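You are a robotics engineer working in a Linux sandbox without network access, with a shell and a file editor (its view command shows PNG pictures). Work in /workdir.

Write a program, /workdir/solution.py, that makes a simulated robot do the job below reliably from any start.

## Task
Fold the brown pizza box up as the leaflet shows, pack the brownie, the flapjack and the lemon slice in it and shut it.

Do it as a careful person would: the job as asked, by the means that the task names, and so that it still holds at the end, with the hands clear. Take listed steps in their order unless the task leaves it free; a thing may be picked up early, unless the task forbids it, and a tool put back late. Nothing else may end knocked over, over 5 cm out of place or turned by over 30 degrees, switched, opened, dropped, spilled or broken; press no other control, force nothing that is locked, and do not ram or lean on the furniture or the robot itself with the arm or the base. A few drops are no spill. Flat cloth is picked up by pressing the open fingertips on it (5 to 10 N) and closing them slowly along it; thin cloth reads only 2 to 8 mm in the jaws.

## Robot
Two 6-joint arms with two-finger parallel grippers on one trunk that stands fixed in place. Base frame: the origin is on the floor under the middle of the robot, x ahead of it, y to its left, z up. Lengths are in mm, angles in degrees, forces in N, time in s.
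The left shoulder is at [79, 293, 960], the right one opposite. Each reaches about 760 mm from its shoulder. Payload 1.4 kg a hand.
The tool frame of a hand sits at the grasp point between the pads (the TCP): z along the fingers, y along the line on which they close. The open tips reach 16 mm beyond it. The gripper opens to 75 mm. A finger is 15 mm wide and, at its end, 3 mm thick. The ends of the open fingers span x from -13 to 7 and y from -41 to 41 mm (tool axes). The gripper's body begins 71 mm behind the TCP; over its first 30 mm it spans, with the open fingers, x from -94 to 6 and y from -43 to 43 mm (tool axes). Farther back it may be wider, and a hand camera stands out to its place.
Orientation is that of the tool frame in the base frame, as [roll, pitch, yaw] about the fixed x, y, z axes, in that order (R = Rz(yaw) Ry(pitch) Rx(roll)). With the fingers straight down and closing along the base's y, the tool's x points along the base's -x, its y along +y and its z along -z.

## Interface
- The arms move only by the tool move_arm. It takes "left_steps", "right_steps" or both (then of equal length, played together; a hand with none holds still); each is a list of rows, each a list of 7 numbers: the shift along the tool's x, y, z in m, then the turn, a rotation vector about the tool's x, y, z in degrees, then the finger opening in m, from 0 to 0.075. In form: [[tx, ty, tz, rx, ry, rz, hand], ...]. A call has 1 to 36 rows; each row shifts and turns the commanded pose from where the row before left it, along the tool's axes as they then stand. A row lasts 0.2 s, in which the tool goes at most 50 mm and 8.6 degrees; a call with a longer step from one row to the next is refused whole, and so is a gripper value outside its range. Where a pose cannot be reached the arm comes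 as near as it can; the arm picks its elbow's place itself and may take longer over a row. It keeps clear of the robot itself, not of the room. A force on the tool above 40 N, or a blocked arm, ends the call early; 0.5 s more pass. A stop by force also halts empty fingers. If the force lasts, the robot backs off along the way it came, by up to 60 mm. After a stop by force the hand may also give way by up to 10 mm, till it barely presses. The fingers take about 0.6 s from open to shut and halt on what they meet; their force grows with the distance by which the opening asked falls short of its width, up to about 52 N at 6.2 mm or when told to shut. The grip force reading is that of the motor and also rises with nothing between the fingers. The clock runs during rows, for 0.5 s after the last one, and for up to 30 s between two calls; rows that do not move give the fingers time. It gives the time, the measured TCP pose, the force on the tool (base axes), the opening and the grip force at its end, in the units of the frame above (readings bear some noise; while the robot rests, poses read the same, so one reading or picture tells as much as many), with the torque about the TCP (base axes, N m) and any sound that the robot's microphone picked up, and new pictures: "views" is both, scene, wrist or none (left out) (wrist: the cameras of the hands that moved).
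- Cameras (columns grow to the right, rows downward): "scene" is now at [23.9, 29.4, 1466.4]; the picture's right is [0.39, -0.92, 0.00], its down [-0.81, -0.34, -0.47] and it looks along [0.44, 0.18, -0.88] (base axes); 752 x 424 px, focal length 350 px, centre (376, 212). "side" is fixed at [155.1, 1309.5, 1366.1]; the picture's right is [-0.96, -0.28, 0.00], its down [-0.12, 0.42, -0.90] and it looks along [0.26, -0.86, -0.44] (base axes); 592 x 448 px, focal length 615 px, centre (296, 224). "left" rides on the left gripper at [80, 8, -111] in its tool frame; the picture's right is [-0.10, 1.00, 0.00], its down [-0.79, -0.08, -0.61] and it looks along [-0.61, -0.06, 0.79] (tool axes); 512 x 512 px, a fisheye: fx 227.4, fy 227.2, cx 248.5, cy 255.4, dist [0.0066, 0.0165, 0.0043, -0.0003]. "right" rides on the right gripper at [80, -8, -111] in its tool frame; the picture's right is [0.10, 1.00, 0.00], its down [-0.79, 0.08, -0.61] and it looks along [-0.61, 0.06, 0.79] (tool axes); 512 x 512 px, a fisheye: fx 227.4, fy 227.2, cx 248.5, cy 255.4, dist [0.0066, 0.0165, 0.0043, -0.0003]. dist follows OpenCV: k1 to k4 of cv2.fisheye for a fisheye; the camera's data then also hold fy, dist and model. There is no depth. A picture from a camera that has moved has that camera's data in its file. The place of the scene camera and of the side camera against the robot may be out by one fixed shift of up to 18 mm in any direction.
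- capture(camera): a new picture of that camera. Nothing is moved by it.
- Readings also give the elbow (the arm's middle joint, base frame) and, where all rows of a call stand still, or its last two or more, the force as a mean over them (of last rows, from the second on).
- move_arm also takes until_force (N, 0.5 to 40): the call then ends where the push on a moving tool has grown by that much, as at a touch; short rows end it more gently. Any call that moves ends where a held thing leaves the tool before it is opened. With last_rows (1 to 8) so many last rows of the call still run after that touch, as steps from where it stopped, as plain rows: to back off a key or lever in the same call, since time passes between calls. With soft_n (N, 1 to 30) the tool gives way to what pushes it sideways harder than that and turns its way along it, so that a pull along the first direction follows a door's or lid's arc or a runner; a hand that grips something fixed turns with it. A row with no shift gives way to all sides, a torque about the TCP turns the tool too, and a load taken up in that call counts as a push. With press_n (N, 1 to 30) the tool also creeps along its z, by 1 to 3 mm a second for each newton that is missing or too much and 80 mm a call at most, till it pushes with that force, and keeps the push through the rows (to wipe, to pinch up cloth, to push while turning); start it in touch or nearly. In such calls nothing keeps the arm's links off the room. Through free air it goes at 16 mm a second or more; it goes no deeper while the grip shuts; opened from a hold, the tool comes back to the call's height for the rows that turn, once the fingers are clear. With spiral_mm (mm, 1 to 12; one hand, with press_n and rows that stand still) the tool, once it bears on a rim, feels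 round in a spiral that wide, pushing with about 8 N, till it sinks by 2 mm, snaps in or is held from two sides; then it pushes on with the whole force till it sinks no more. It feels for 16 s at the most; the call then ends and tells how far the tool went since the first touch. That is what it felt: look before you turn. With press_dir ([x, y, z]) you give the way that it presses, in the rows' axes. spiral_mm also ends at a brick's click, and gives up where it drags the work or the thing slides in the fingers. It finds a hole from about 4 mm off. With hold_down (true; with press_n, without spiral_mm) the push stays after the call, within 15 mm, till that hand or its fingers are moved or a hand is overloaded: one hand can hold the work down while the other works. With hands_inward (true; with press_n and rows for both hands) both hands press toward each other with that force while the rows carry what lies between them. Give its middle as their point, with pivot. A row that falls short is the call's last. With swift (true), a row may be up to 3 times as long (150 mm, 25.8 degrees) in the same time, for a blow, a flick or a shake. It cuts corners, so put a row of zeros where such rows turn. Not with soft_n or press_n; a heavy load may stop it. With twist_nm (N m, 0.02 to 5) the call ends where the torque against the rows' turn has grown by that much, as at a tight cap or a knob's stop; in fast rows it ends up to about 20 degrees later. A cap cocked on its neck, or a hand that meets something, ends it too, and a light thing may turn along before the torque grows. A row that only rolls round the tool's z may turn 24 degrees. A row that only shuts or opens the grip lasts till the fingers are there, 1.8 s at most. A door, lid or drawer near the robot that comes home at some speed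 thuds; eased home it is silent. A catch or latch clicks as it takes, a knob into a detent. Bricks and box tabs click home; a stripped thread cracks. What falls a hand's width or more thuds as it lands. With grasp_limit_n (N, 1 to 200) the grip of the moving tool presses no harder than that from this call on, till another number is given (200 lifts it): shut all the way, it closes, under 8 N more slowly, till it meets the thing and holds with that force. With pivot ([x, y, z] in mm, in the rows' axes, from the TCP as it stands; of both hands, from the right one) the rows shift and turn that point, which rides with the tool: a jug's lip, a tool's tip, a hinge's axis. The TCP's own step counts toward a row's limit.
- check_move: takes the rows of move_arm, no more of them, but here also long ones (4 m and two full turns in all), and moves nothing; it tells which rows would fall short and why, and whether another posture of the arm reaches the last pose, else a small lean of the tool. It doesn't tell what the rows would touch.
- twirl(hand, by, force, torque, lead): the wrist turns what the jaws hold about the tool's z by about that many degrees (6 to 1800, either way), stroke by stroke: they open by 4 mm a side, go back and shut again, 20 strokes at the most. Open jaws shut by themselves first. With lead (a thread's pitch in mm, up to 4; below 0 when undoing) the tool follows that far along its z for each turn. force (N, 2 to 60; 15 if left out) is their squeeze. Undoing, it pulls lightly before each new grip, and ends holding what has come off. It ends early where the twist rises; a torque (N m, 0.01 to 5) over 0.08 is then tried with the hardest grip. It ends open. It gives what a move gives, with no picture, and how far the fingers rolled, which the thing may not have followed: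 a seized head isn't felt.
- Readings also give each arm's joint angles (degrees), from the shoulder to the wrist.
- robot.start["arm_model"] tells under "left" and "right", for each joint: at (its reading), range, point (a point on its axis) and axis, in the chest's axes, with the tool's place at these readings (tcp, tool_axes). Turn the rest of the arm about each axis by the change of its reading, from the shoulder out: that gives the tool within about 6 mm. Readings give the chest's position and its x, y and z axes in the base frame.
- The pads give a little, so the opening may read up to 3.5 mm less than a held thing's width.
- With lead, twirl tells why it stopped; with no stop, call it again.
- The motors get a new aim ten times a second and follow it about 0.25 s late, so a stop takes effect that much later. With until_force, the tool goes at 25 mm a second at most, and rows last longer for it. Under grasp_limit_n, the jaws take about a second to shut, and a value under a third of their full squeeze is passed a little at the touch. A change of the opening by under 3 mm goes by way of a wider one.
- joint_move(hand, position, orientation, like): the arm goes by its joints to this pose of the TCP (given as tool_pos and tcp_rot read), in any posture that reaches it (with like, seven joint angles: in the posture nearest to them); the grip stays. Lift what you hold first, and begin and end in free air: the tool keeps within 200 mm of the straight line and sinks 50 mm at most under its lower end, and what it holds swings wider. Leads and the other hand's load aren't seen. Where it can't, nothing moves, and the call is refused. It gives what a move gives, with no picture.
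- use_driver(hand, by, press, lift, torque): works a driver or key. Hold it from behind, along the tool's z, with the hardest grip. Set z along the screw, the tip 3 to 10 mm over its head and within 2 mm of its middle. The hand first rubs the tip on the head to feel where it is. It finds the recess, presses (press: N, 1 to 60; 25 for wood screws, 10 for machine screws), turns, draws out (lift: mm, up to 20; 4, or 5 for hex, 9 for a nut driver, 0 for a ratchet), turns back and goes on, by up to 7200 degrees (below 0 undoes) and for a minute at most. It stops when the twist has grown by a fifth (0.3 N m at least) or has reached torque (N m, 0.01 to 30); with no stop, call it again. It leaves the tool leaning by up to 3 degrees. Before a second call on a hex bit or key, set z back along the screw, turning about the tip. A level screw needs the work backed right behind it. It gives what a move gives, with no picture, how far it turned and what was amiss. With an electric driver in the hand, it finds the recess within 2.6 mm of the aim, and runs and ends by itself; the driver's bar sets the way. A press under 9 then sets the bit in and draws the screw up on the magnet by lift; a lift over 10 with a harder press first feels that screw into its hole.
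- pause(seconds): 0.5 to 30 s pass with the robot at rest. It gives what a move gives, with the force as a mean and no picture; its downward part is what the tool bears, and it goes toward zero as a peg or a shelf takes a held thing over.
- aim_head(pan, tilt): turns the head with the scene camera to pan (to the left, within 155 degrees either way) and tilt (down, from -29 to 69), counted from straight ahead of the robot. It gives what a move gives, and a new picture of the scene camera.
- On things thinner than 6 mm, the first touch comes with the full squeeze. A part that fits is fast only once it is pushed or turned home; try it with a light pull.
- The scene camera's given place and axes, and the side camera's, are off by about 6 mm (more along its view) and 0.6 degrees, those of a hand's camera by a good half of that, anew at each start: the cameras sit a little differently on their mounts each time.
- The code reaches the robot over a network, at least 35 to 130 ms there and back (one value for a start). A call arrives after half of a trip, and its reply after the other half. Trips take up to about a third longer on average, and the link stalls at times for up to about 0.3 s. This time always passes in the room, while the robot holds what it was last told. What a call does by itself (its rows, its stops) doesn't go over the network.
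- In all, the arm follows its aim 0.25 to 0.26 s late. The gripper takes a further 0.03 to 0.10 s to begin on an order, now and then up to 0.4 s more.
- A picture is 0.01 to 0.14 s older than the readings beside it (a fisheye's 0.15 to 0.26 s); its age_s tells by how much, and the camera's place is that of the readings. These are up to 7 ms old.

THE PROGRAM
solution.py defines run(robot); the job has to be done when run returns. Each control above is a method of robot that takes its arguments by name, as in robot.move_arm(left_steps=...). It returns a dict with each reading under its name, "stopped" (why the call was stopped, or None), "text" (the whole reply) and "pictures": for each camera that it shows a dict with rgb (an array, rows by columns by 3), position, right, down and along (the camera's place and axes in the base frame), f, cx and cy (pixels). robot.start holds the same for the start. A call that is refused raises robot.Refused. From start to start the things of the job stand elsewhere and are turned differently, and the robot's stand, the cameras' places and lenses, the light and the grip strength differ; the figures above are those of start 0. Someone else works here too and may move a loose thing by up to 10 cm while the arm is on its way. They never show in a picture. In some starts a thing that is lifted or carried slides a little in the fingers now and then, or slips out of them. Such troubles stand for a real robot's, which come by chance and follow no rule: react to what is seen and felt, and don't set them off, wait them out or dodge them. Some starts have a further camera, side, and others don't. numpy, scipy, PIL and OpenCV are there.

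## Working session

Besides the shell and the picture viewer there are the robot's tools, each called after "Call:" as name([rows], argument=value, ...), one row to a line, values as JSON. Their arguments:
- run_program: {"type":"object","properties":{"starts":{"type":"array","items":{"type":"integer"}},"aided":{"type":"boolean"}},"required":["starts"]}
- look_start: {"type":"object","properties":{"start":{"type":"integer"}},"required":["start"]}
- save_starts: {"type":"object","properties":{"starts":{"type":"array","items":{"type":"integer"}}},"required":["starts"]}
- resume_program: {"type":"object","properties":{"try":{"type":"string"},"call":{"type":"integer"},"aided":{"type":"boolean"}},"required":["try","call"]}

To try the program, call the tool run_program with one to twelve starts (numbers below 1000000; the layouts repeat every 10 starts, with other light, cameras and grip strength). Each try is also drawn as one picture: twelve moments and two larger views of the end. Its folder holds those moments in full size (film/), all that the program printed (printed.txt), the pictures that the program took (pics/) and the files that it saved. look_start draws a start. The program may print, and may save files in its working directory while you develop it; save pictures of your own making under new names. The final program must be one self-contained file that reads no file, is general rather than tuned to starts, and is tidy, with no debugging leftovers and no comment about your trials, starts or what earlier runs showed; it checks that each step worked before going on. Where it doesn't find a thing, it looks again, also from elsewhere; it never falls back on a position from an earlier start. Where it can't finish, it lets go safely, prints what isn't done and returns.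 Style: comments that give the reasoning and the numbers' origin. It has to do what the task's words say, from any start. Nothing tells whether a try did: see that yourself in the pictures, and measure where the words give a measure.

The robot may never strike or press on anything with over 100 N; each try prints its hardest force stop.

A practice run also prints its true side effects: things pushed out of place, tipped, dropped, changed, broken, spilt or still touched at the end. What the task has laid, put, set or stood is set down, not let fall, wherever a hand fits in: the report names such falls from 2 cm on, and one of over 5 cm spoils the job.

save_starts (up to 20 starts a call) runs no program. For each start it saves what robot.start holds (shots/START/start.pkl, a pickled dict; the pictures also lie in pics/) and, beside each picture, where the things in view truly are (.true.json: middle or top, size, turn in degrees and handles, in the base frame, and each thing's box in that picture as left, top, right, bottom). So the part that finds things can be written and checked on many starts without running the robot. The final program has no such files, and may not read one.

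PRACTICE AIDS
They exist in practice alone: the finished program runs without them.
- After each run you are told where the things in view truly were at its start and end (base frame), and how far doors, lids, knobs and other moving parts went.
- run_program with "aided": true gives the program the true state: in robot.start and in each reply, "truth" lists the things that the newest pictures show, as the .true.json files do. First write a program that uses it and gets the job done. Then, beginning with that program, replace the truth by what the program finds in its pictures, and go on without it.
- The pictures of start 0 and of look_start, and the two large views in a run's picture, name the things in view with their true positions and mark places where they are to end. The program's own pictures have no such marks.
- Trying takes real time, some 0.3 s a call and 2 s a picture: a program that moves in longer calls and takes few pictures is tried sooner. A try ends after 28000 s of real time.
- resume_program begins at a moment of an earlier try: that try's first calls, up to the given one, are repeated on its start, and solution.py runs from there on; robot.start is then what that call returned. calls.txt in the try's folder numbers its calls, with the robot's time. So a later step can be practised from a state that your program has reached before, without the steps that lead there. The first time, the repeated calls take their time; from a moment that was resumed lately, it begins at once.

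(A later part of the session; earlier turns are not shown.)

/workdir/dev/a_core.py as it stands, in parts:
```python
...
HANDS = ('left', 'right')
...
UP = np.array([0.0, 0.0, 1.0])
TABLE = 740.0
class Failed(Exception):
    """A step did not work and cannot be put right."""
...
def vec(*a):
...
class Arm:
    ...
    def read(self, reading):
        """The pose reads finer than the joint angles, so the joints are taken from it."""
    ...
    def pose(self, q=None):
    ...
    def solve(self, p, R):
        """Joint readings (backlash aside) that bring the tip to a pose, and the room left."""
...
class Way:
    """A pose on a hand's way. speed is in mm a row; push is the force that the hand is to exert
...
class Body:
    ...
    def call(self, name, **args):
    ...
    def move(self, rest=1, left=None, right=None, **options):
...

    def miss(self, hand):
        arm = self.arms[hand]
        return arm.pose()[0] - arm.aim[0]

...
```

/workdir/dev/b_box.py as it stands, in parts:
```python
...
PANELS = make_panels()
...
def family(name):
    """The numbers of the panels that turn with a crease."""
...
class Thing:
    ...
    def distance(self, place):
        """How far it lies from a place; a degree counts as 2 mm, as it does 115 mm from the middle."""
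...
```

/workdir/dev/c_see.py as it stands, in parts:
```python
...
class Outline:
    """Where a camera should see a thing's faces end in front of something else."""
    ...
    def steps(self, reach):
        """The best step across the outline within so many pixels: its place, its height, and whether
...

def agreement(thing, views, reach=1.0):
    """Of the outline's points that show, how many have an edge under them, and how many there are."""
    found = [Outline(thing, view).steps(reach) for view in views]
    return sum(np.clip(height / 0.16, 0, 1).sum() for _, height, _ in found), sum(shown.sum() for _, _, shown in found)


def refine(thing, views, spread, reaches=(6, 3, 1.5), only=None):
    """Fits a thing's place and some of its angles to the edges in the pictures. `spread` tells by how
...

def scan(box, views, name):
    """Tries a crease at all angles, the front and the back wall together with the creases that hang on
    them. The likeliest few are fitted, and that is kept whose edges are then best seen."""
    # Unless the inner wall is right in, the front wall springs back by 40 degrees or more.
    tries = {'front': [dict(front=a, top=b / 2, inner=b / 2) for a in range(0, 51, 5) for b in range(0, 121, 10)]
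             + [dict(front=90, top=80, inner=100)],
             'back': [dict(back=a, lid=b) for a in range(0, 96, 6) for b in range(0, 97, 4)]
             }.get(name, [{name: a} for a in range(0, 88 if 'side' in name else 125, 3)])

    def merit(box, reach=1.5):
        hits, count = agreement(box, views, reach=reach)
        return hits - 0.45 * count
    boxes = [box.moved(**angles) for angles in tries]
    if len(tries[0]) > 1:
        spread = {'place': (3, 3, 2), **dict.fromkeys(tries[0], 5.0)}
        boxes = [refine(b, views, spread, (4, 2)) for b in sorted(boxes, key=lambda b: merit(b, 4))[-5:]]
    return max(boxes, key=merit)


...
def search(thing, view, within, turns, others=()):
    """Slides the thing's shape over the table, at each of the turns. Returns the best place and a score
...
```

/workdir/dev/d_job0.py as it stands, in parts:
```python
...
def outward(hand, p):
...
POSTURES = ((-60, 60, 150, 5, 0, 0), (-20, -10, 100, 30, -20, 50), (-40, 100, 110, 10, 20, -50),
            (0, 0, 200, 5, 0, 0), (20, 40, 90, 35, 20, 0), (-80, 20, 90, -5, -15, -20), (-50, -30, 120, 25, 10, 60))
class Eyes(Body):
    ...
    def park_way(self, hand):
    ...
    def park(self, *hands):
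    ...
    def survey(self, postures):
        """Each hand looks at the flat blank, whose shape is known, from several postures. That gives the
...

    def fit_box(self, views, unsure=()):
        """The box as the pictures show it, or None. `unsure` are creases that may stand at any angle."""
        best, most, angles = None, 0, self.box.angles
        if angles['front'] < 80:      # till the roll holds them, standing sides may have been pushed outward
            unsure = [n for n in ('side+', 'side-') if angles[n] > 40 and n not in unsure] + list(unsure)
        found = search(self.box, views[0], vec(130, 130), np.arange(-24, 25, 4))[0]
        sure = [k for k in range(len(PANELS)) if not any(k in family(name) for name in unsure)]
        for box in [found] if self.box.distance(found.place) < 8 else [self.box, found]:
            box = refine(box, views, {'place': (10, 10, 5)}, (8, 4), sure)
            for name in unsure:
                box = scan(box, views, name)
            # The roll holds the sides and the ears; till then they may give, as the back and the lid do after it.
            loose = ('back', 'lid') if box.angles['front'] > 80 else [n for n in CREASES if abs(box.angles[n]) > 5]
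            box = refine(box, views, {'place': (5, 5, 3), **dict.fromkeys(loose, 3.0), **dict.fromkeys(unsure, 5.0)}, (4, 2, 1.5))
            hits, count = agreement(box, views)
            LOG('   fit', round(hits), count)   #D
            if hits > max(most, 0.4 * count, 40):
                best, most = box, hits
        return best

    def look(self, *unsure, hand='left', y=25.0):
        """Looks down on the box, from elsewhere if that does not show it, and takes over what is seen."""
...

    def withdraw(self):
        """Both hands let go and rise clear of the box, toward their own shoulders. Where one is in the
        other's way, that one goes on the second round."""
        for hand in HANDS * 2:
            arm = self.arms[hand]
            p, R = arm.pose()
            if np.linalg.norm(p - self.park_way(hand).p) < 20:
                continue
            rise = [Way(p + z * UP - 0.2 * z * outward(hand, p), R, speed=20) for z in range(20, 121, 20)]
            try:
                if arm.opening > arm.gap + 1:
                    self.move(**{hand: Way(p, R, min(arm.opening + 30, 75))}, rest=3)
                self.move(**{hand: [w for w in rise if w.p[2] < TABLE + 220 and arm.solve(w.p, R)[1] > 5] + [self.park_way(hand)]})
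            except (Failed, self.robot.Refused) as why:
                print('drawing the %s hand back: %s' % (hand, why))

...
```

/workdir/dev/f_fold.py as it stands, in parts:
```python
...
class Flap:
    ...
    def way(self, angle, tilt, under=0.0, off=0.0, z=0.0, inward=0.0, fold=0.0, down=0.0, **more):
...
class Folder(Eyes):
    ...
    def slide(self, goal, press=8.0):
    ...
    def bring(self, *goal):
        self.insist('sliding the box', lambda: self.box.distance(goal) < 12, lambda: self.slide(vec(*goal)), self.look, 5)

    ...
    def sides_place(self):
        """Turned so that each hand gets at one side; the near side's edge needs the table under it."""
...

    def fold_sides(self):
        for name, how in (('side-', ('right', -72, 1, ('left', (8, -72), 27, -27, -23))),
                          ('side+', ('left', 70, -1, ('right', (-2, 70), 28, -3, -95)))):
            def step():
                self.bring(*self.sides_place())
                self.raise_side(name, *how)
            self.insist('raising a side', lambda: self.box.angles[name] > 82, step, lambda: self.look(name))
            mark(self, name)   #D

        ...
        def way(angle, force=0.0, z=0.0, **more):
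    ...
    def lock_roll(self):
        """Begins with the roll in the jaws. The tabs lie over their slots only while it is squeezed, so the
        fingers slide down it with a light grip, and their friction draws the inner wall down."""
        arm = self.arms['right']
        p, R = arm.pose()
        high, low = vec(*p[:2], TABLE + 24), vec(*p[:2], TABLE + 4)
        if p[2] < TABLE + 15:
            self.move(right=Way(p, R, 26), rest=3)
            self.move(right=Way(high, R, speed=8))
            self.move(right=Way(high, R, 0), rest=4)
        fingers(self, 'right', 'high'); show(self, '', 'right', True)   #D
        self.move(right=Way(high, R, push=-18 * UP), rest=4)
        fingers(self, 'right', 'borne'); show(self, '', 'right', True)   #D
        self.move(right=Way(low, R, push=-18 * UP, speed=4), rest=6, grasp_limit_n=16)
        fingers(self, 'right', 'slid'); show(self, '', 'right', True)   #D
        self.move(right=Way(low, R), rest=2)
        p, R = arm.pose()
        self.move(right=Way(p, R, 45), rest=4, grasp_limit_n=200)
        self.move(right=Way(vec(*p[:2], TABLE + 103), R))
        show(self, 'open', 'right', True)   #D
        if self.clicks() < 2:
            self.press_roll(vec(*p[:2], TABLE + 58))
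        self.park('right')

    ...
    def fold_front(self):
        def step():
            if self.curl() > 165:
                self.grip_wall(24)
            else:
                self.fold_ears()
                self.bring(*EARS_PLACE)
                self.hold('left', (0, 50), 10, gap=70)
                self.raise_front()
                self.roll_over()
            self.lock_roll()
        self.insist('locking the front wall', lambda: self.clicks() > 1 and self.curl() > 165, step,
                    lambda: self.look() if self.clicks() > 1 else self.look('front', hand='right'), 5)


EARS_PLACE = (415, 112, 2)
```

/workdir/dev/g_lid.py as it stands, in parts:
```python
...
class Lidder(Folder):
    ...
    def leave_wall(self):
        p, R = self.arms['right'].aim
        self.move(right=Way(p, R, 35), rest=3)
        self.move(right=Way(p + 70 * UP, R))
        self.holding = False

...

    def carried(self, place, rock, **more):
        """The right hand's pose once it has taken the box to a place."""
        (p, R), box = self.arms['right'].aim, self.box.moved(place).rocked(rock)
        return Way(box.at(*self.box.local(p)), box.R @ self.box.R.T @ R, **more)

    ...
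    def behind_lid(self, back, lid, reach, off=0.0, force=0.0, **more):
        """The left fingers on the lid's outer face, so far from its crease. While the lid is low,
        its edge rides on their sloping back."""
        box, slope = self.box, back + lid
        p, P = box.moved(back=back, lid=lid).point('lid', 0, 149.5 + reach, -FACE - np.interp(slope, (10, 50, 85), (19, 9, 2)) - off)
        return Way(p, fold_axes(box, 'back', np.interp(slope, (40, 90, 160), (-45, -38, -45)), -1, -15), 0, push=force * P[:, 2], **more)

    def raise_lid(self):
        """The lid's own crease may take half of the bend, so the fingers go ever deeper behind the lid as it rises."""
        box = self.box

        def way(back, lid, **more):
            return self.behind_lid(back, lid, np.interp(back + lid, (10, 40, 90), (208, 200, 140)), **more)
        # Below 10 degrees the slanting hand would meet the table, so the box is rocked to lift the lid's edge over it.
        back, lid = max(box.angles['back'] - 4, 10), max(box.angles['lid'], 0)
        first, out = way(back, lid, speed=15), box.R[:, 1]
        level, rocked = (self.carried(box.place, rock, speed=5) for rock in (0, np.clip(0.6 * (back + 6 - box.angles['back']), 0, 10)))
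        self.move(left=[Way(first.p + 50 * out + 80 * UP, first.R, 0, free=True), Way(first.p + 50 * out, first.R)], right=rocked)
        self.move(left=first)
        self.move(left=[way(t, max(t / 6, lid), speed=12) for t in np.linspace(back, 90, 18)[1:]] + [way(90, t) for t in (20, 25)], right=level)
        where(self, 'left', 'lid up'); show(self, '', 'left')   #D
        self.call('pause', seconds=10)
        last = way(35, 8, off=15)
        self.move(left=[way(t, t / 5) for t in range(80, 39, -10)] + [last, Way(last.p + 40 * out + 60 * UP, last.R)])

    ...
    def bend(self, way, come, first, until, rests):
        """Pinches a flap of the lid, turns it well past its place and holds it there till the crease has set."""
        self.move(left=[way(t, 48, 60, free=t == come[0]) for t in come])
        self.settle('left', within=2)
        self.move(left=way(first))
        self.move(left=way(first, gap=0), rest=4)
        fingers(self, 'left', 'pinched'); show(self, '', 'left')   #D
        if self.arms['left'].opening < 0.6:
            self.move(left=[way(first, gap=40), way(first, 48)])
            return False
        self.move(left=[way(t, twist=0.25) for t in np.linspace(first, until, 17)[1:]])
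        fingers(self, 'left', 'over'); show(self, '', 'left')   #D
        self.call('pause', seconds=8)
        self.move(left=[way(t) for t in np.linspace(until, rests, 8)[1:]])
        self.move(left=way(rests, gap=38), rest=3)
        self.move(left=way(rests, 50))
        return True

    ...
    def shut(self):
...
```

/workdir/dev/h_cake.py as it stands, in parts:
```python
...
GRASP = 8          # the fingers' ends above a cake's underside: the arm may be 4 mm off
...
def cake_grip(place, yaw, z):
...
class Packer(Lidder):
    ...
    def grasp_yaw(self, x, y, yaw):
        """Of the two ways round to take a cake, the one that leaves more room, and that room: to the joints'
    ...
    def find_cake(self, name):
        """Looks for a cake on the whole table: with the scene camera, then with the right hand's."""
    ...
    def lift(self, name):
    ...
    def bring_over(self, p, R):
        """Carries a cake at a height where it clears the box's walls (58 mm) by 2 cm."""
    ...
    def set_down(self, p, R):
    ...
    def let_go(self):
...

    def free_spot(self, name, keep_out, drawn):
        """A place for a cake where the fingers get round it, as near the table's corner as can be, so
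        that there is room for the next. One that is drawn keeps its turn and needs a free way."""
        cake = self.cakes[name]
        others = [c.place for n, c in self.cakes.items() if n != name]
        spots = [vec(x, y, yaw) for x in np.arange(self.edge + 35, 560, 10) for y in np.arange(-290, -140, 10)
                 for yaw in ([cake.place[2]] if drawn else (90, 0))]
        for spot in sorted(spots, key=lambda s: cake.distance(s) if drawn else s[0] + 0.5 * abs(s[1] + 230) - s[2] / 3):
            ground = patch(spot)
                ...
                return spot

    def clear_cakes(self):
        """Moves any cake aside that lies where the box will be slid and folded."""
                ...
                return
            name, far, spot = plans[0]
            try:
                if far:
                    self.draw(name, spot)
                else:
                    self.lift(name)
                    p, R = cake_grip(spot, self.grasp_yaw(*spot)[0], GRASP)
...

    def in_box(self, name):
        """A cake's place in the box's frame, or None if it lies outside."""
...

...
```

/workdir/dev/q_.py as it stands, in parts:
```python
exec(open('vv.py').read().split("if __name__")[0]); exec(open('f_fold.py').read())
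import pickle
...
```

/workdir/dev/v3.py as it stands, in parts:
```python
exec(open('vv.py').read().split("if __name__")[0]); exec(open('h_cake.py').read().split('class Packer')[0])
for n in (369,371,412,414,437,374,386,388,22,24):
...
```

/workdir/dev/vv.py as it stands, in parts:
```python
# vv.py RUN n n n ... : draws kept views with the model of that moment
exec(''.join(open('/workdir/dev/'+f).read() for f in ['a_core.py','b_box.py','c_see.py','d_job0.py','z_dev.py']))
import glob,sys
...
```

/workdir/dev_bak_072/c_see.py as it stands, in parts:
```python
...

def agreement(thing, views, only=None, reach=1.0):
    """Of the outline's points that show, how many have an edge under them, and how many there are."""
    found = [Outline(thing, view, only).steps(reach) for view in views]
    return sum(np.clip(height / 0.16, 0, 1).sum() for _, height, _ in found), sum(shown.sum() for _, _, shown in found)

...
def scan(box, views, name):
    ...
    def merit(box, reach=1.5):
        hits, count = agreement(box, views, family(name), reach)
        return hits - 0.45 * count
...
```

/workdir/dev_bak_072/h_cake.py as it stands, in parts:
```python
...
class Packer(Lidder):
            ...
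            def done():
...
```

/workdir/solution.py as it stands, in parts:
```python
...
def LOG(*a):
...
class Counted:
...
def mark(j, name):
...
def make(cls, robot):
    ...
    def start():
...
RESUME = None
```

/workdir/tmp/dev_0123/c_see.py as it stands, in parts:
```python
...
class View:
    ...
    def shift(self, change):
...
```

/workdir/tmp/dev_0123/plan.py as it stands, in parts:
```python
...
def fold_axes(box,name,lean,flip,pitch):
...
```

```bash
cd /workdir/dev; python3 - <<'E'
s=open('c_see.py').read()
s=s.replace("def agreement(thing, views, reach=1.0):","def agreement(thing, views, only=None, reach=1.0):")
s=s.replace("found = [Outline(thing, view).steps(reach) for view in views]","found = [Outline(thing, view, only).steps(reach) for view in views]")
s=s.replace("agreement(box, views, reach=reach)","agreement(box, views, family(name), reach)")
open('c_see.py','w').write(s)
E
../mkall; time python3 v6.py 072 4 1
```

```text
30 157 4 [3.0, 3.0, 1.0] -11/-12 -12/-11 27/-12 11/-11 87/86 79/80 2.4
30 166 4 [3.0, 2.0, -0.0] -11/-11 -12/-11 27/-12 11/-11 87/86 79/80 2.4
30 190 4 [4.0, 2.0, 0.0] -11/-11 85/85 12/-12 6/92 88/87 86/87 1.4
30 206 4 [4.0, 2.0, 1.0] -11/-11 84/85 12/-12 91/92 87/87 86/87 1.3
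30 231 4 [3.0, 3.0, 1.0] 91/91 86/85 87/85 91/91 87/87 87/87 1.3
31 148 4 [2.0, 3.0, -0.0] -6/-7 -6/-7 -5/-5 -4/-4 84/84 73/74 2.6
31 157 4 [2.0, 2.0, 0.0] -6/-7 -6/-7 -5/-5 -5/-4 84/84 72/74 2.5
31 184 4 [2.0, 2.0, 0.0] -6/-7 86/86 -5/-5 90/90 86/85 84/85 1.2
31 209 4 [1.0, 2.0, 0.0] 87/88 86/86 91/89 91/90 86/86 84/85 1.2
32 137 4 [2.0, 1.0, -0.0] -8/-8 -8/-8 40/-10 19/-10 85/85 73/74 2.5
32 146 4 [2.0, 1.0, -0.0] 3/-8 10/-8 -11/-10 93/-10 -13/84 73/74 2.3
32 172 4 [2.0, 2.0, 0.0] -8/-8 86/86 12/-10 87/92 86/86 86/86 1.3
32 197 4 [1.0, 3.0, 0.0] 89/90 88/86 86/86 87/92 86/86 87/87 1.3
33 129 4 [2.0, -0.0, 0.0] 0/-1 0/-1 101/-10 25/-7 82/83 67/69 2.5
33 138 4 [3.0, 1.0, -0.0] 0/-1 0/-1 -9/-10 -7/-7 82/83 68/69 2.4
33 162 4 [2.0, 2.0, 0.0] -1/-1 82/87 18/-10 88/95 84/84 86/86 1.3
33 186 4 [2.0, -0.0, -0.0] 90/90 82/87 89/88 89/95 84/84 86/86 1.4
34 159 4 [4.0, 2.0, 1.0] -7/-7 -6/-7 31/-10 13/-9 84/84 78/79 2.6
34 168 4 [3.0, 2.0, 1.0] 5/-7 10/-7 -10/-10 13/-9 -10/84 78/79 2.4
34 192 4 [4.0, 2.0, 1.0] -7/-7 -6/-7 13/-10 89/90 84/84 86/86 1.3
34 209 4 [2.0, 1.0, 1.0] -7/-7 86/86 14/-10 83/90 85/85 86/86 1.3
34 236 4 [3.0, 2.0, 1.0] 87/87 86/86 88/86 7/90 86/85 86/86 1.1
35 179 4 [3.0, 2.0, 0.0] -7/-7 -7/-7 -2/-1 0/-1 85/84 71/72 2.5
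35 188 4 [3.0, 3.0, 1.0] -7/-7 -7/-7 -2/-1 0/-1 85/84 71/72 2.4
35 215 4 [3.0, 4.0, 1.0] -7/-7 87/86 10/-1 9/91 86/85 84/84 1.3
35 231 4 [2.0, 3.0, 1.0] -7/-7 87/86 11/-1 85/91 86/85 84/84 1.3
35 247 4 [2.0, 3.0, 1.0] -7/-7 88/86 10/-1 8/91 86/85 84/84 1.3
35 263 4 [2.0, 3.0, 1.0] -7/-7 88/86 11/-1 85/91 86/85 84/84 1.3
36 148 4 [3.0, 1.0, 1.0] -7/-8 -8/-8 -2/-2 -1/-2 85/85 66/68 2.4
36 157 4 [3.0, 1.0, 1.0] -8/-8 -8/-8 -2/-2 -1/-2 85/85 66/68 2.3
36 182 4 [3.0, 2.0, 1.0] -8/-8 83/87 11/-2 92/91 86/86 84/85 1.3
36 206 4 [3.0, 2.0, 1.0] 88/89 89/87 91/90 85/91 86/86 84/85 1.3
37 191 4 [3.0, 1.0, 1.0] -9/-9 -9/-9 -12/-11 -10/-11 85/85 76/76 2.7
37 200 4 [3.0, 2.0, 0.0] -9/-9 -9/-9 32/-11 -11/-11 85/85 75/76 2.4
37 225 4 [3.0, 1.0, 0.0] -9/-9 83/88 13/-11 84/91 86/86 86/87 1.4
37 251 4 [3.0, 2.0, 0.0] 91/90 83/88 88/87 85/91 86/86 87/87 1.2
38 167 4 [3.0, 2.0, 1.0] 0/-1 0/0 37/-9 18/-8 83/84 74/75 2.5
38 176 4 [3.0, 2.0, 0.0] 0/-1 0/0 -9/-9 93/-8 83/84 74/75 1.7
38 202 4 [4.0, 2.0, 1.0] 0/-1 85/85 15/-9 92/92 84/84 85/86 0.8
38 228 4 [4.0, 2.0, 1.0] 91/92 85/85 84/83 92/92 84/85 85/86 1.1
39 168 4 [3.0, 2.0, 1.0] -8/-8 -8/-8 -1/-1 0/-1 85/85 66/67 1.6
39 177 4 [2.0, 2.0, 1.0] -8/-8 -8/-8 -1/-1 0/-1 85/85 66/68 1.1
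39 200 4 [2.0, 2.0, 1.0] -8/-8 84/84 12/-1 94/94 86/86 84/84 0.9
39 225 4 [3.0, 2.0, 1.0] 88/89 84/84 89/87 85/94 86/86 84/84 0.9
real	0m21.442s
user	0m40.768s
sys	0m0.404s
```

```bash
cd /workdir; for s in 32 34; do ./lg 072_start$s 220 | grep -E '^V|MARK' | sed -n '/MARK K3/,/MARK K5/p'; done
```

```text
== MARK K3 call 68 t 123.1
V 76 look [417. 132.7 38.2] err [-1.2 2.2 -0.3] 
V 102 look [419.9 132.9 39.1] err [0.8 2.3 -0.4] side- 87/86 fe- -10/-10 be- -8/-10
== MARK side- call 103 t 208
V 128 look [421.4 133.8 39.1] err [1.3 2.2 -0.4] side+ 86/85 fe+ -8/-8 be+ -9/-8 side- 86/86 fe- -11/-10 be- -8/-10
== MARK side+ call 129 t 276.8
== MARK K4 call 129 t 276.8
V 137 look [425.4 108.9 13.1] err [1.7 1.2 -0.4] side+ 85/85 fe+ -9/-8 be+ -8/-8 side- 74/74 fe- -11/-10 be- -11/-10
V 146 look [420.3 111.5 5.1] err [1.6 1. -0.4] side+ 85/84 fe+ -8/-8 be+ -8/-8 side- 74/74 fe- -11/-10 be- -11/-10
V 172 look [421.8 113. 5.6] err [2.1 2.4 0.1] side+ 87/86 fe+ -8/-8 be+ 86/86 side- 87/86 fe- -12/-10 be- 87/92
== MARK be call 173 t 389.2
V 197 look [420.8 114. 5.6] err [1.2 3.4 0.2] side+ 87/86 fe+ 90/90 be+ 88/86 side- 87/87 fe- 87/86 be- 87/92
== MARK fe call 198 t 461.6
== MARK K5 call 198 t 461.6
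== MARK K3 call 97 t 181.6
V 122 look [420.4 134.5 36.5] err [2.2 2.2 0.7] side- 87/86 fe- -10/-9 be- -8/-9
== MARK side- call 123 t 247.6
V 150 look [421. 134.5 36.5] err [2.8 2.2 0.6] side+ 85/85 fe+ -8/-7 be+ -7/-7 side- 87/86 fe- -10/-9 be- -9/-9
== MARK side+ call 151 t 319.6
== MARK K4 call 151 t 319.6
V 159 look [428.7 108. 10.6] err [4.1 1.6 0.8] side+ 84/84 fe+ -7/-7 be+ -7/-7 side- 79/79 fe- -11/-10 be- -10/-9
V 168 look [420.8 113.5 4.4] err [3.3 1.2 0.6] side+ -10/84 fe+ 13/-7 be+ 10/-7 side- 79/79 fe- -11/-10 be- -10/-9
V 192 look [421.2 114.2 4.5] err [3.7 1.9 0.6] side+ 85/84 fe+ -7/-7 be+ -7/-7 side- 86/86 fe- -10/-10 be- 90/90
V 209 look [420. 113.4 4.4] err [2.5 1.1 0.5] side+ 86/85 fe+ -8/-7 be+ 86/86 side- 86/86 fe- -10/-10 be- 83/90
== MARK be call 210 t 480
V 236 look [421.6 114.8 4.6] err [3.1 2.5 0.8] side+ 86/85 fe+ 88/87 be+ 87/86 side- 87/86 fe- 88/86 be- 83/90
== MARK fe call 237 t 554.8
== MARK K5 call 237 t 554.8
```

```bash
cd /workdir/dev; python3 - <<'E'
s=open('c_see.py').read()
s=s.replace("def scan(box, views, name):","def scan(box, views, name, least=0):")
s=s.replace("range(0, 88 if 'side' in name else 125, 3)","range(least, 88 if 'side' in name else 125, 3)")
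open('c_see.py','w').write(s)
s=open('d_job0.py').read()
old=s[s.index("        best, most, angles = None, 0, self.box.angles"):s.index("            # The roll holds the sides and the ears")]
new='''        best, most, angles = None, 0, self.box.angles
        # Till the roll holds them, standing sides may have been pushed outward, though not flat.
        least = {n: 51 for n in ('side+', 'side-') if angles[n] > 40 and angles['front'] < 80}
        unsure = {**least, **dict.fromkeys(unsure, 0)}
        found = search(self.box, views[0], vec(130, 130), np.arange(-24, 25, 4))[0]
        sure = [k for k in range(len(PANELS)) if not any(k in family(name) for name in unsure)]
        for box in [found] if self.box.distance(found.place) < 8 else [self.box, found]:
            box = refine(box, views, {'place': (10, 10, 5)}, (8, 4), sure)
            for name in unsure:
                box = scan(box, views, name, unsure[name])
'''
s=s.replace(old,new)
open('d_job0.py','w').write(s)
E
../mkall; ./dry 0 2>&1 | cut -c1-200
```

```text
0  f>330,-272 b>391,42 f>418,-24 l~530,-200 l>402,15
right run:1944 start:1937 6 L0 [397. 103. 891.] [ 54.  52.  46.  65. 110.  48.]
phantom right run:1944 start:1937 -40 L0 [397. 103. 891.] [ 54.  52.  46.  65. 110.  48.]
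apart fold_ears:1200 push_ear:1167 32 L0 row 20
apart fold_ears:1200 push_ear:1170 39 L0 row 0
left raise_back:1428 raise_lid:1410 10 L0 [363. 498. 847.] [-50.  49.  74.  78.  47. -44.]
left raise_back:1428 raise_lid:1416 6 L0 [372. 434. 946.] [-42.  32.  80.  82.  45. -34.]
left raise_back:1428 look_at_lid:1385 9 L0 [370. 406. 958.] [-36.  24.  84.  79.  52. -29.]
left fold_wing:1461 bend:1433 9 L0 [ 239.   89. 1017.] [55.  2. 90. 79. 97. -4.]
left fold_wing:1461 bend:1446 9 L0 [ 249.   98. 1020.] [47.  2. 89. 79. 90.  2.]
left fold_lid_edges:1480 look_at_lid:1385 12 L0 [ 270.  121. 1022.] [40. -1. 92. 76. 90.  2.]
```

```bash
cd /workdir/dev; python3 - <<'E'
s=open('g_lid.py').read()
s=s.replace("""        return Way(p, fold_axes(box, 'back', np.interp(slope, (40, 90, 160), (-45, -38, -45)), -1, -15), 0, push=force * P[:, 2], **more)""",
"""        R = fold_axes(box, 'back', np.interp(slope, (40, 90, 160), (-45, -38, -45)), -1, np.interp(reach, (160, 200), (-15, -25)))
        return Way(p, R, 0, push=force * P[:, 2], **more)""")
s=s.replace("Way(last.p + 40 * out + 60 * UP, last.R)","Way(last.p + 30 * out + 60 * UP, last.R)")
open('g_lid.py','w').write(s)
E
../mkall; ./dry 0 2>&1 | cut -c1-200; cat plan.py | head -50
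```

```text
0  f>330,-272 b>391,42 f>418,-24 l~530,-200 l>402,15
right run:1945 start:1938 6 L0 [397. 103. 891.] [ 54.  52.  46.  65. 110.  48.]
phantom right run:1945 start:1938 -40 L0 [397. 103. 891.] [ 54.  52.  46.  65. 110.  48.]
apart fold_ears:1200 push_ear:1167 32 L0 row 20
apart fold_ears:1200 push_ear:1170 39 L0 row 0
left fold_wing:1462 bend:1434 9 L0 [ 239.   89. 1017.] [55.  2. 90. 79. 97. -4.]
left fold_wing:1462 bend:1447 9 L0 [ 249.   98. 1020.] [47.  2. 89. 79. 90.  2.]
left fold_lid_edges:1481 look_at_lid:1385 12 L0 [ 270.  121. 1022.] [40. -1. 92. 76. 90.  2.]
import sys; sys.path.insert(0,'/workdir')
exec(''.join(open('/workdir/dev/'+f).read() for f in ['a_core.py','b_box.py','c_see.py','d_job0.py']))
np.set_printoptions(precision=1, suppress=True, linewidth=220)
def hull(g):
    P=[]
    for s in (-1,1):
        P+=[(7,s*(g/2+22),-72,0),(-50,s*(g/2+15),-50,0),(-92,s*(g/2+15),-72,0),(6,s*42,-85,0),(-94,s*42,-85,0),(-44,s*42,-85,0),(6,s*42,-105,0),(-94,s*42,-105,0),(7,s*(g/2+12),-36,0),(-25,s*(g/2+9),-25,0)]
    P+=[(86,0,-133,18),(50,0,-135,8),(15,0,-135,8),(-44,0,-135,30),(-44,0,-165,30),(-44,0,-195,32),(-80,0,-115,15)]
    return np.array(P,float)
def balls(hand,p,R,g=3):
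    q,room=joints_for(hand,p-R@TIP,R)
    P,A,_,_=links(hand,q); H=hull(g)
    out=[np.c_[p+H[:,:3]@R.T,H[:,3]]]
    d=unit(P[4]-P[3]); o=np.cross(A[3],d); 
    o=-o if o@unit(P[3]-P[2])<0 else o
    e=[(*(P[4]+o*60),38),(*P[3],42)]
    for t in np.linspace(0,1,7): e.append((*(P[2]+(P[3]-P[2])*t+(0,0,45*(1-t))),42))
    for t in np.linspace(0,1,7): e.append((*(P[1]+(P[2]-P[1])*t),45))
    return np.r_[out[0],np.array(e)],room,q
def to_box(B,box,skip=()):
    best=(1e9,'')
    for n,(R,t) in panel_poses(box.angles).items():
        if n in skip: continue
        L=(box.local(B[:,:3])-t)@R; line=PANELS[n][3]
        d=(np.linalg.norm(L-np.clip(L,line.min(0),line.max(0)),axis=1)-B[:,3]-1.5).min()
        best=min(best,(d,n))
    return best
def apart(B1,B2):
    return (np.linalg.norm(B1[:,None,:3]-B2[None,:,:3],axis=2)-B1[:,None,3]-B2[None,:,3]).min()
def fold_axes(box,name,lean,flip,pitch):
    C,A,O,N=crease(box,name)
    return turn(A*lean)@frame(-N,A*flip)@turn((0,pitch,0))
def commanded(hand,p,R,push):
    q,_=joints_for(hand,p-R@TIP,R); P,A,tcp,ax=links(hand,q)
    q=q+np.cross(A,(p-P)/1000)@push/STIFF; _,_,tcp,ax=links(hand,q)
    return tcp+ax@TIP,ax
def plate(B):
    return (np.linalg.norm(B[:,:3]-np.clip(B[:,:3],(-100,-440,800),(163,440,850)),axis=1)-B[:,3]).min()
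def path_balls(hand,path):
    """path: (p,R,gap,push)"""
    act=[];cmd=[];room=99
    for p,R,g,F in path:
        B,r,q=balls(hand,p,R,g); act.append(B); C,r2,_=balls(hand,*commanded(hand,p,R,F),g); cmd.append(C); room=min(room,r,r2+5)
    return np.vstack(act),np.vstack(cmd),room
def holders(hand,box,spots,F,boxes,leans=(0,15,25,35,45),asides=(-25,0,25),rolls=(-90,-45,0,45,90)):
    out=[]
    for X,Y in spots:
      for lean in leans:
        for aside in asides:
          for roll in rolls:
```

```bash
cd /workdir; ./lg 071_start28 230 | sed -n '/MARK H/,$p' | head -40; ls runs/071_start28 | head -5; grep -n "" runs/071_start28/calls.txt | sed -n '1,2p'
```

```text
== MARK H call 296 t 673.3
 302 on top grip 39.8 gap 0 tips [-14.2 -86.5 55.3] [-14.2 -86.5 55.3] F [0.3 1.4 9.4]
 303 12 grip 39.8 gap 0 tips [-14.3 -87.1 55.3] [-14.3 -87.1 55.3] F [2.3 2.4 9.9]
 304 19 grip 39.8 gap 0 tips [-15.3 -86.5 54.4] [-15.3 -86.5 54.4] F [-1.6 -2.1 14.9]
 305 25 grip 40 gap 0 tips [-15.8 -87.2 53.5] [-15.8 -87.2 53.5] F [0.2 -0.2 21.2]
 fit 371 487
V 309 look [418.6 119.6 3.] err [1.1 -2.4 -1.] front 90/90 top 80/70 inner 100/108 back -2/ lid 2/ side+ 90/88 fe+ 90/90 be+ 90/87 side- 90/88 fe- 90/90 be- 90/97
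 confirm [-0. -0.8 0.5] [-0. -0.8 0.5] [357, 357, 362]
 320 wall grip 52 gap 8.2 tips [-10.9 -96.8 6.1] [-10.9 -88.6 6.1] F [-1.1 -1.8 1.5]
 326 on top grip 39.8 gap 0.1 tips [-11.2 -92.2 55.7] [-11.3 -92.2 55.7] F [-4.1 -2. 7.9]
 327 12 grip 40 gap 0.1 tips [-12.2 -91.9 54.8] [-12.3 -91.9 54.7] F [0.1 1.7 14.3]
 328 19 grip 40.5 gap 0.1 tips [-12.9 -92.4 53.8] [-13. -92.4 53.8] F [-1. 0.6 21.3]
 329 25 grip 40.2 gap 0.1 tips [-14.4 -93.8 51.9] [-14.5 -93.8 51.9] F [-2.3 -0.7 26.6]
 fit 374 478
V 333 look [418.7 117. 3.2] err [0.2 -2. -0.9] front 90/90 top 80/70 inner 100/108 back -2/ lid 2/ side+ 90/88 fe+ 90/90 be+ 90/87 side- 90/88 fe- 90/90 be- 90/97
 confirm [0.2 -1.2 0.5] [0.2 -1.2 0.5] [366, 366, 376]
 345 wall grip 52.1 gap 8.4 tips [-11.6 -96.2 6.1] [-11.7 -87.8 6.1] F [-2.3 -2.6 1.]
 351 on top grip 40.1 gap 0 tips [-14.7 -89.3 55.9] [-14.7 -89.3 55.9] F [2.1 2.8 10.4]
 352 12 grip 39.6 gap 0 tips [-15.7 -89.1 55.4] [-15.7 -89.1 55.4] F [2.2 1.2 13.2]
 353 19 grip 39.9 gap 0 tips [-16.3 -88.9 54.5] [-16.3 -88.9 54.5] F [-0.4 -1.8 18.]
 354 25 grip 40 gap 0 tips [-16.8 -89.3 53.5] [-16.8 -89.3 53.5] F [-1.7 -3.2 24.1]
 fit 374 477
V 358 look [419.1 116. 3.3] err [0.6 -2. -0.8] front 90/90 top 80/70 inner 100/108 back -2/ lid 2/ side+ 90/88 fe+ 90/90 be+ 90/86 side- 90/88 fe- 90/90 be- 90/97
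 confirm [0.4 -1.3 0.5] [0.4 -1.3 0.5] [334, 334, 367]
 369 wall grip 51.8 gap 8.5 tips [-10.2 -99. 7.3] [-10.2 -90.5 7.3] F [4.3 4.4 -0.1]
 375 on top grip 40.1 gap 0 tips [-11.1 -95.7 55.8] [-11.1 -95.7 55.8] F [1. 3.2 8.2]
 376 12 grip 39.6 gap 0 tips [-10.7 -96.5 55.3] [-10.7 -96.5 55.3] F [1.8 2.9 9.9]
 377 19 grip 40 gap 0 tips [-11.4 -96.8 54.4] [-11.4 -96.8 54.4] F [0. 0.8 15.3]
 378 25 grip 39.8 gap 0 tips [-12.7 -96.4 53.7] [-12.7 -96.4 53.7] F [0.6 0.5 20.8]
 fit 380 481
V 382 look [419.6 111. 3.3] err [1. -3. -0.7] front 90/90 top 79/70 inner 99/108 back -2/ lid 2/ side+ 90/88 fe+ 90/90 be+ 90/86 side- 90/88 fe- 90/90 be- 90/97
 confirm [1.1 -1.1 0.5] [1.1 -1.1 0.5] [366, 366, 378]
 394 wall grip 52 gap 8.3 tips [-13.4 -100.5 7.3] [-13.5 -92.2 7.2] F [4.5 4.7 -0.1]
 # 398 [stopped in row 2 (right hand) the arm was blocked; the commanded pose is now the measured one]
!! locking the front wall a move was cut short stopped in row 2 (right hand) the arm was blocked; the commanded pose is now the measured one
 # 400 [heard thud, thud]
 fit 0 429
 fit 2 323
 fit 0 401
 fit 0 268
calls.txt
film
film.png
log.txt
mark_A.pkl
1:1 2.0 s move_arm
2:2 3.2 s aim_head
```

```bash
cd /workdir; sed -n '392,402p' runs/071_start28/calls.txt; ls runs/071_start28/film; cat dev/vw | head -30; sed -n 1,12p dev/tr.py; ls runs/071_start28 | grep -v -E 'view_|mark_'
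```

```text
392 861.1 s move_arm
393 861.9 s move_arm
394 863.9 s move_arm
395 865.5 s move_arm
396 870.0 s move_arm
397 871.0 s move_arm
398 872.5 s move_arm
399 878.9 s move_arm
400 885.5 s move_arm
401 886.4 s move_arm
402 890.8 s move_arm
00_0s.png
01_29s.png
02_60s.png
03_97s.png
04_145s.png
05_204s.png
06_320s.png
07_449s.png
08_556s.png
09_652s.png
10_807s.png
11_896s.png
#!/usr/bin/env python3
# vw RUN [-c x0,y0,x1,y1] [-k scale] [-n cols] names|all|cam : sheet of a run's pictures
import sys,glob,os,cv2,numpy as np
a=sys.argv[1:]; run=sorted(glob.glob('/workdir/runs/*'))[-1] if a[0]=='.' else sorted(glob.glob(f'/workdir/runs/{a[0]}*'))[-1]; a=a[1:]
crop=None;k=1;n=3
while a and a[0][0]=='-':
    if a[0]=='-c': crop=list(map(int,a[1].split(',')))
    if a[0]=='-k': k=float(a[1])
    if a[0]=='-n': n=int(a[1])
    a=a[2:]
fs=[]
for x in a: fs+=sorted(glob.glob(f'{run}/film/*.png')) if x=='film' else sorted(glob.glob(f'{run}/pics/{int(x):03d}_*.png')) if x.isdigit() else [f for f in sorted(glob.glob(f'{run}/pics/*{x}*.png')) if '/000_' not in f]
ims=[]
for f in fs:
    im=cv2.imread(f)
    if 'left' in f or 'right' in f: im=im[::-1,::-1]
    if crop: im=im[crop[1]:crop[3],crop[0]:crop[2]]
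    im=cv2.resize(np.ascontiguousarray(im),None,fx=k,fy=k,interpolation=cv2.INTER_CUBIC if k>1 else cv2.INTER_AREA)
    im=(255*(im/max(np.percentile(im,99),1)).clip(0,1)**.8).astype(np.uint8)
    cv2.putText(im,os.path.basename(f)[:-4],(3,14),0,.5,(0,255,255),1); ims.append(im)
H=max(i.shape[0] for i in ims);W=max(i.shape[1] for i in ims)
ims=[np.pad(i,((0,H-i.shape[0]),(0,W-i.shape[1]),(0,0))) for i in ims]; n=min(n,len(ims))
while len(ims)%n: ims.append(ims[0]*0)
cv2.imwrite('/workdir/tmp/a.png',np.vstack([np.hstack(ims[i:i+n]) for i in range(0,len(ims),n)])); print(run,[os.path.basename(f)[:-4] for f in fs])
# tr.py RUN from to names... : true angles at the kept views
import sys,glob,pickle
d=sorted(glob.glob(f'/workdir/runs/{sys.argv[1]}*'))[-1]
for f in sorted(glob.glob(d+'/view_*.pkl')):
    n=int(f[-7:-4])
    if int(sys.argv[2])<=n<=int(sys.argv[3]):
        v=pickle.load(open(f,'rb')); t=v[6]; b=t.get('box')
        print(n,v[0],b and (b['centre'],b['yaw'],b['tilt']),{k:round(t[k]['now']) for k in sys.argv[4:] if k in t})
calls.txt
film
film.png
log.txt
pics
printed.txt
solution.py
```

```bash
cd /workdir/dev; python3 - <<'E'
s=open('a_core.py').read()
s=s.replace('''    def miss(self, hand):''','''    def release(self, hand, way, **options):
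        """Opens the fingers and waits till they read so: a hand that rose sooner would take the work along."""
        for _ in range(3):
            self.move(**{hand: way}, rest=3, **options)
            if self.arms[hand].opening > way.gap - 8:
                return
        raise Failed('the %s fingers do not open' % hand)

    def miss(self, hand):''')
open('a_core.py','w').write(s)

s=open('d_job0.py').read()
old=s[s.index("    def withdraw(self):"):]
new='''    def put_down(self):
        """Sets down what the hands hold up, before they let go of it."""

    def draw_back(self, hand):
        """Lets go and rises clear of the box, toward the hand's own shoulder."""
        arm = self.arms[hand]
        p, R = arm.pose()
        if np.linalg.norm(p - self.park_way(hand).p) < 20:
            return
        if arm.opening > arm.gap + 1:
            self.release(hand, Way(p, R, min(arm.opening + 30, 75)))
        rise = [Way(p + z * UP - 0.2 * z * outward(hand, p), R, speed=20) for z in range(20, 121, 20)]
        self.move(**{hand: [w for w in rise if w.p[2] < TABLE + 220 and arm.solve(w.p, R)[1] > 5] + [self.park_way(hand)]})

    def withdraw(self):
        """Takes both hands safely off the work. Where one is in the other's way, that one goes on the second round."""
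        for step, *hand in [(self.put_down,)] + [(self.draw_back, hand) for hand in HANDS * 2]:
            try:
                step(*hand)
            except (Failed, self.robot.Refused) as why:
                print('drawing back:', why)
                LOG('!! drawing back', why)   #D

    def attempt(self, what, step):
        """Whether a step runs to its end. If it does not, the hands are drawn back."""
        try:
            step()
            return True
        except (Failed, self.robot.Refused) as why:
            print('%s: %s' % (what, why))
            LOG('!!', what, why)   #D
            self.withdraw()
            return False

    def insist(self, what, done, step, check, tries=5):
        """Does a step, looks, and does it again until the look shows that it has worked."""
        for _ in range(tries):
            if done():
                return
            self.attempt(what, step)
            if not self.attempt('checking on ' + what, check):
                check()
        if not done():
            raise Failed(what + ' did not work')
'''
s=s.replace(old,new)
s=s.replace('''    def fit_box(self, views, unsure=()):''','''    def get_ready(self):
        """From this pose of the head the scene camera sees the whole of the table that is in reach."""
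        self.park(*HANDS)
        self.call('aim_head', pan=8, tilt=58)
        self.scene = None
        self.survey(POSTURES[:3])

    def fit_box(self, views, unsure=()):''')
open('d_job0.py','w').write(s)

s=open('f_fold.py').read()
s=s.replace("self.move(right=Way(p, R, 45), rest=4, grasp_limit_n=200)","self.release('right', Way(p, R, 45), grasp_limit_n=200)")
s=s.replace("self.move(right=Way(p, R, 26), rest=3)","self.release('right', Way(p, R, 26))")
s=s.replace('''    def fold_sides(self):''','''    def place_blank(self):
        """The second survey is made where the folding will be done, so the arms are known best there."""
        self.bring(*self.sides_place())
        self.survey(POSTURES)

    def fold_sides(self):''')
s=s.replace("lambda: self.slide(vec(*goal)), self.look, 5)","lambda: self.slide(vec(*goal)), self.look)")
s=s.replace("else self.look('front', hand='right'), 5)","else self.look('front', hand='right'))")
s=s.replace("\n\nEARS_PLACE = (415, 112, 2)\n","")
s=s.replace("def fold_axes(","EARS_PLACE = (415, 112, 2)\n\n\ndef fold_axes(",1)
open('f_fold.py','w').write(s)

s=open('g_lid.py').read()
s=s.replace("self.move(right=Way(p, R, 35), rest=3)","self.release('right', Way(p, R, 35))")
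s=s.replace("self.move(left=way(rests, gap=38), rest=3)","self.release('left', way(rests, gap=38))")
old=s[s.index("    def withdraw(self):"):s.index("    def carried(")]
s=s.replace(old,'''    def put_down(self):
        held, self.holding = self.holding, False
        if held and self.box.rock:
            level, self.box.rock = self.carried(self.box.place, 0, speed=5), 0.0
            self.move(right=level)

''')
open('g_lid.py','w').write(s)

s=open('h_cake.py').read()
old=s[s.index("    def withdraw(self):"):s.index("    def free_spot(")]
s=s.replace(old,'''    def put_down(self):
        """A cake that is still in the fingers goes back to where it was taken from."""
        arm = self.arms['right']
        if self.taken and 35 < arm.opening < 44:
            p, R = arm.pose()
            self.move(right=Way((*p[:2], TABLE + 88), R, speed=15))
            self.bring_over(*self.taken)
            self.set_down(*self.taken)
        elif self.taken:
            self.let_go()
        super().put_down()

''')
old=s[s.index("            name, far, spot = plans[0]"):s.index("    def in_box(")]
s=s.replace(old,'''            name, far, spot = plans[0]
            if self.attempt('moving the %s aside' % name, lambda: (self.draw if far else self.shift)(name, spot)):
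                self.withdraw()
            self.find_cake(name)

''')
s=s.replace('''    def clear_cakes(self):''','''    def shift(self, name, spot):
        self.lift(name)
        p, R = cake_grip(spot, self.grasp_yaw(*spot)[0], GRASP)
        self.bring_over(p, R)
        self.set_down(p, R)

    def clear_cakes(self):''')
open('h_cake.py','w').write(s)
E
cat > i_run.py <<'E'


# ---------------------------------------------------------------- the job

# Each step with the number of goes that it gets; those with one go repeat their own parts till they have worked.
STEPS = (('find the box', Packer.get_ready, 3),
         ('make room for folding', Packer.clear_cakes, 3),
         ('slide the flat box into reach', Packer.place_blank, 3),
         ('fold the sides up', Packer.fold_sides, 1),
         ('fold the ears in', Packer.fold_ears, 1),
         ('roll the front wall over the ears', Packer.fold_front, 1),
         ('raise the back wall and the lid', Packer.raise_back, 1),
         ("fold in the lid's wings and flap", Packer.fold_lid_edges, 1),
         ('pack the cakes', Packer.pack, 1),
         ('shut the lid', Packer.shut, 1))


def run(robot):
    job = Packer(robot)
    job = make(Packer, robot)   #D
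    for k, (what, step, goes) in enumerate(STEPS):
        if k < getattr(job, 'stage', 0): continue   #D
        job.stage = k   #D
        if not any(job.attempt(what, lambda: step(job)) for _ in range(goes)):
            print('Not done:', '; '.join(what for what, _, _ in STEPS[k:]))
            return
        job.stage = k + 1; mark(job, 'K%d' % (k + 1))   #D
    print('The box is folded, packed and shut.')
E
cat > e.py <<'E'


_run = run
def run(robot):
    if robot.start['time_s'] > 1 and RESUME is None:
        print(robot.start['text'])
        for c in ('scene', 'left', 'right'): robot.capture(camera=c)
        return
    try:
        _run(robot)
    except Exception:
        LOG(traceback.format_exc()[-700:])
E
cat > ../mkall <<'E'
#!/bin/bash
cd /workdir/dev; ../mk "$@" f_fold.py g_lid.py h_cake.py i_run.py e.py
E
cat > ../mkfinal <<'E'
#!/bin/bash
cd /workdir/dev; cat a_core.py b_box.py c_see.py d_job0.py f_fold.py g_lid.py h_cake.py i_run.py | grep -v '#D$' > ../solution.py
cd ..; python3 -m py_compile solution.py && (python3 -m pyflakes solution.py 2>/dev/null; wc -l solution.py; grep -nE 'LOG|show\(|where\(self|fingers\(self|mark\(|keep\(|versus|gauge' solution.py)
E
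chmod +x ../mkfinal; ../mkfinal; ../mkall; ./dry 2>&1 | cut -c1-170
```

```text
1838 solution.py
159:        q = q + self.way * (PLAY + np.where(self.way > 0, self.drag[1], self.drag[0]))
581:        score = (blue[:, 8:-4] - blue[:, 4:-8]) * (inner > WARM) * np.where(self.clear[:, None], inner - outer > 0.15, outer > WARM)
The box is folded, packed and shut.
0  f>330,-272 b>391,42 f>418,-24 l~530,-200 l>402,15
The box is folded, packed and shut.
1  b>391,42 f>418,-24 l~537,-210 l>402,15
The box is folded, packed and shut.
2  f>391,42 b>418,-24 l~530,-280 l>402,15
The box is folded, packed and shut.
3  f>391,42 l>418,-24 b~342,-270 b>402,15
The box is folded, packed and shut.
4  f>391,42 b>418,-24 l~518,-170 l>402,15
The box is folded, packed and shut.
5  f>345,-230 l~527,-180 b>391,42 f>418,-24 l>402,15
The box is folded, packed and shut.
6  b>391,42 f>418,-24 l~540,-240 l>402,15
The box is folded, packed and shut.
7  b>273,-242 l>343,-242 l>391,42 b>418,-24 f~513,-160 f>402,15
The box is folded, packed and shut.
8  f~480,-170 f>320,-192 b>391,42 f>418,-24 l~520,-160 l>402,15
The box is folded, packed and shut.
9  b>325,-242 b>391,42 f~525,-170 f>418,-24 l~525,-200 l>402,15
right attempt:983 get_ready:905 6 L8 [392. 120. 891.] [ 55.  52.  47.  62. 110.  47.]
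phantom right attempt:983 get_ready:905 -40 L0 [397. 103. 891.] [ 54.  52.  46.  65. 110.  48.]
apart attempt:983 push_ear:1204 32 L9 row 20
apart attempt:983 push_ear:1207 39 L9 row 0
left fold_wing:1496 bend:1468 9 L0 [ 239.   89. 1017.] [55.  2. 90. 79. 97. -4.]
left fold_wing:1496 bend:1481 9 L9 [ 249.   98. 1020.] [47.  2. 89. 79. 90.  2.]
left attempt:983 look_at_lid:1419 12 L9 [ 270.  121. 1022.] [40. -1. 92. 76. 90.  2.]
right get_ready:902 park:829 8 L6 [ 236. -486.  990.] [-41.   3.  95.  80.  91. -34.]
plate attempt:983 slide:1061 32 L4 row 8
right attempt:983 place_blank:1178 12 L4 [372. 159. 901.] [ 64.  50.  53.  54. 102. -57.]
right withdraw:975 draw_back:969 9 L8 [ 457. -177.  951.] [11. 31. 67. 79. 90. 84.]
left get_ready:902 park:829 5 L9 [290. 117. 996.] [33. 12. 84. 83. 89. 36.]
```

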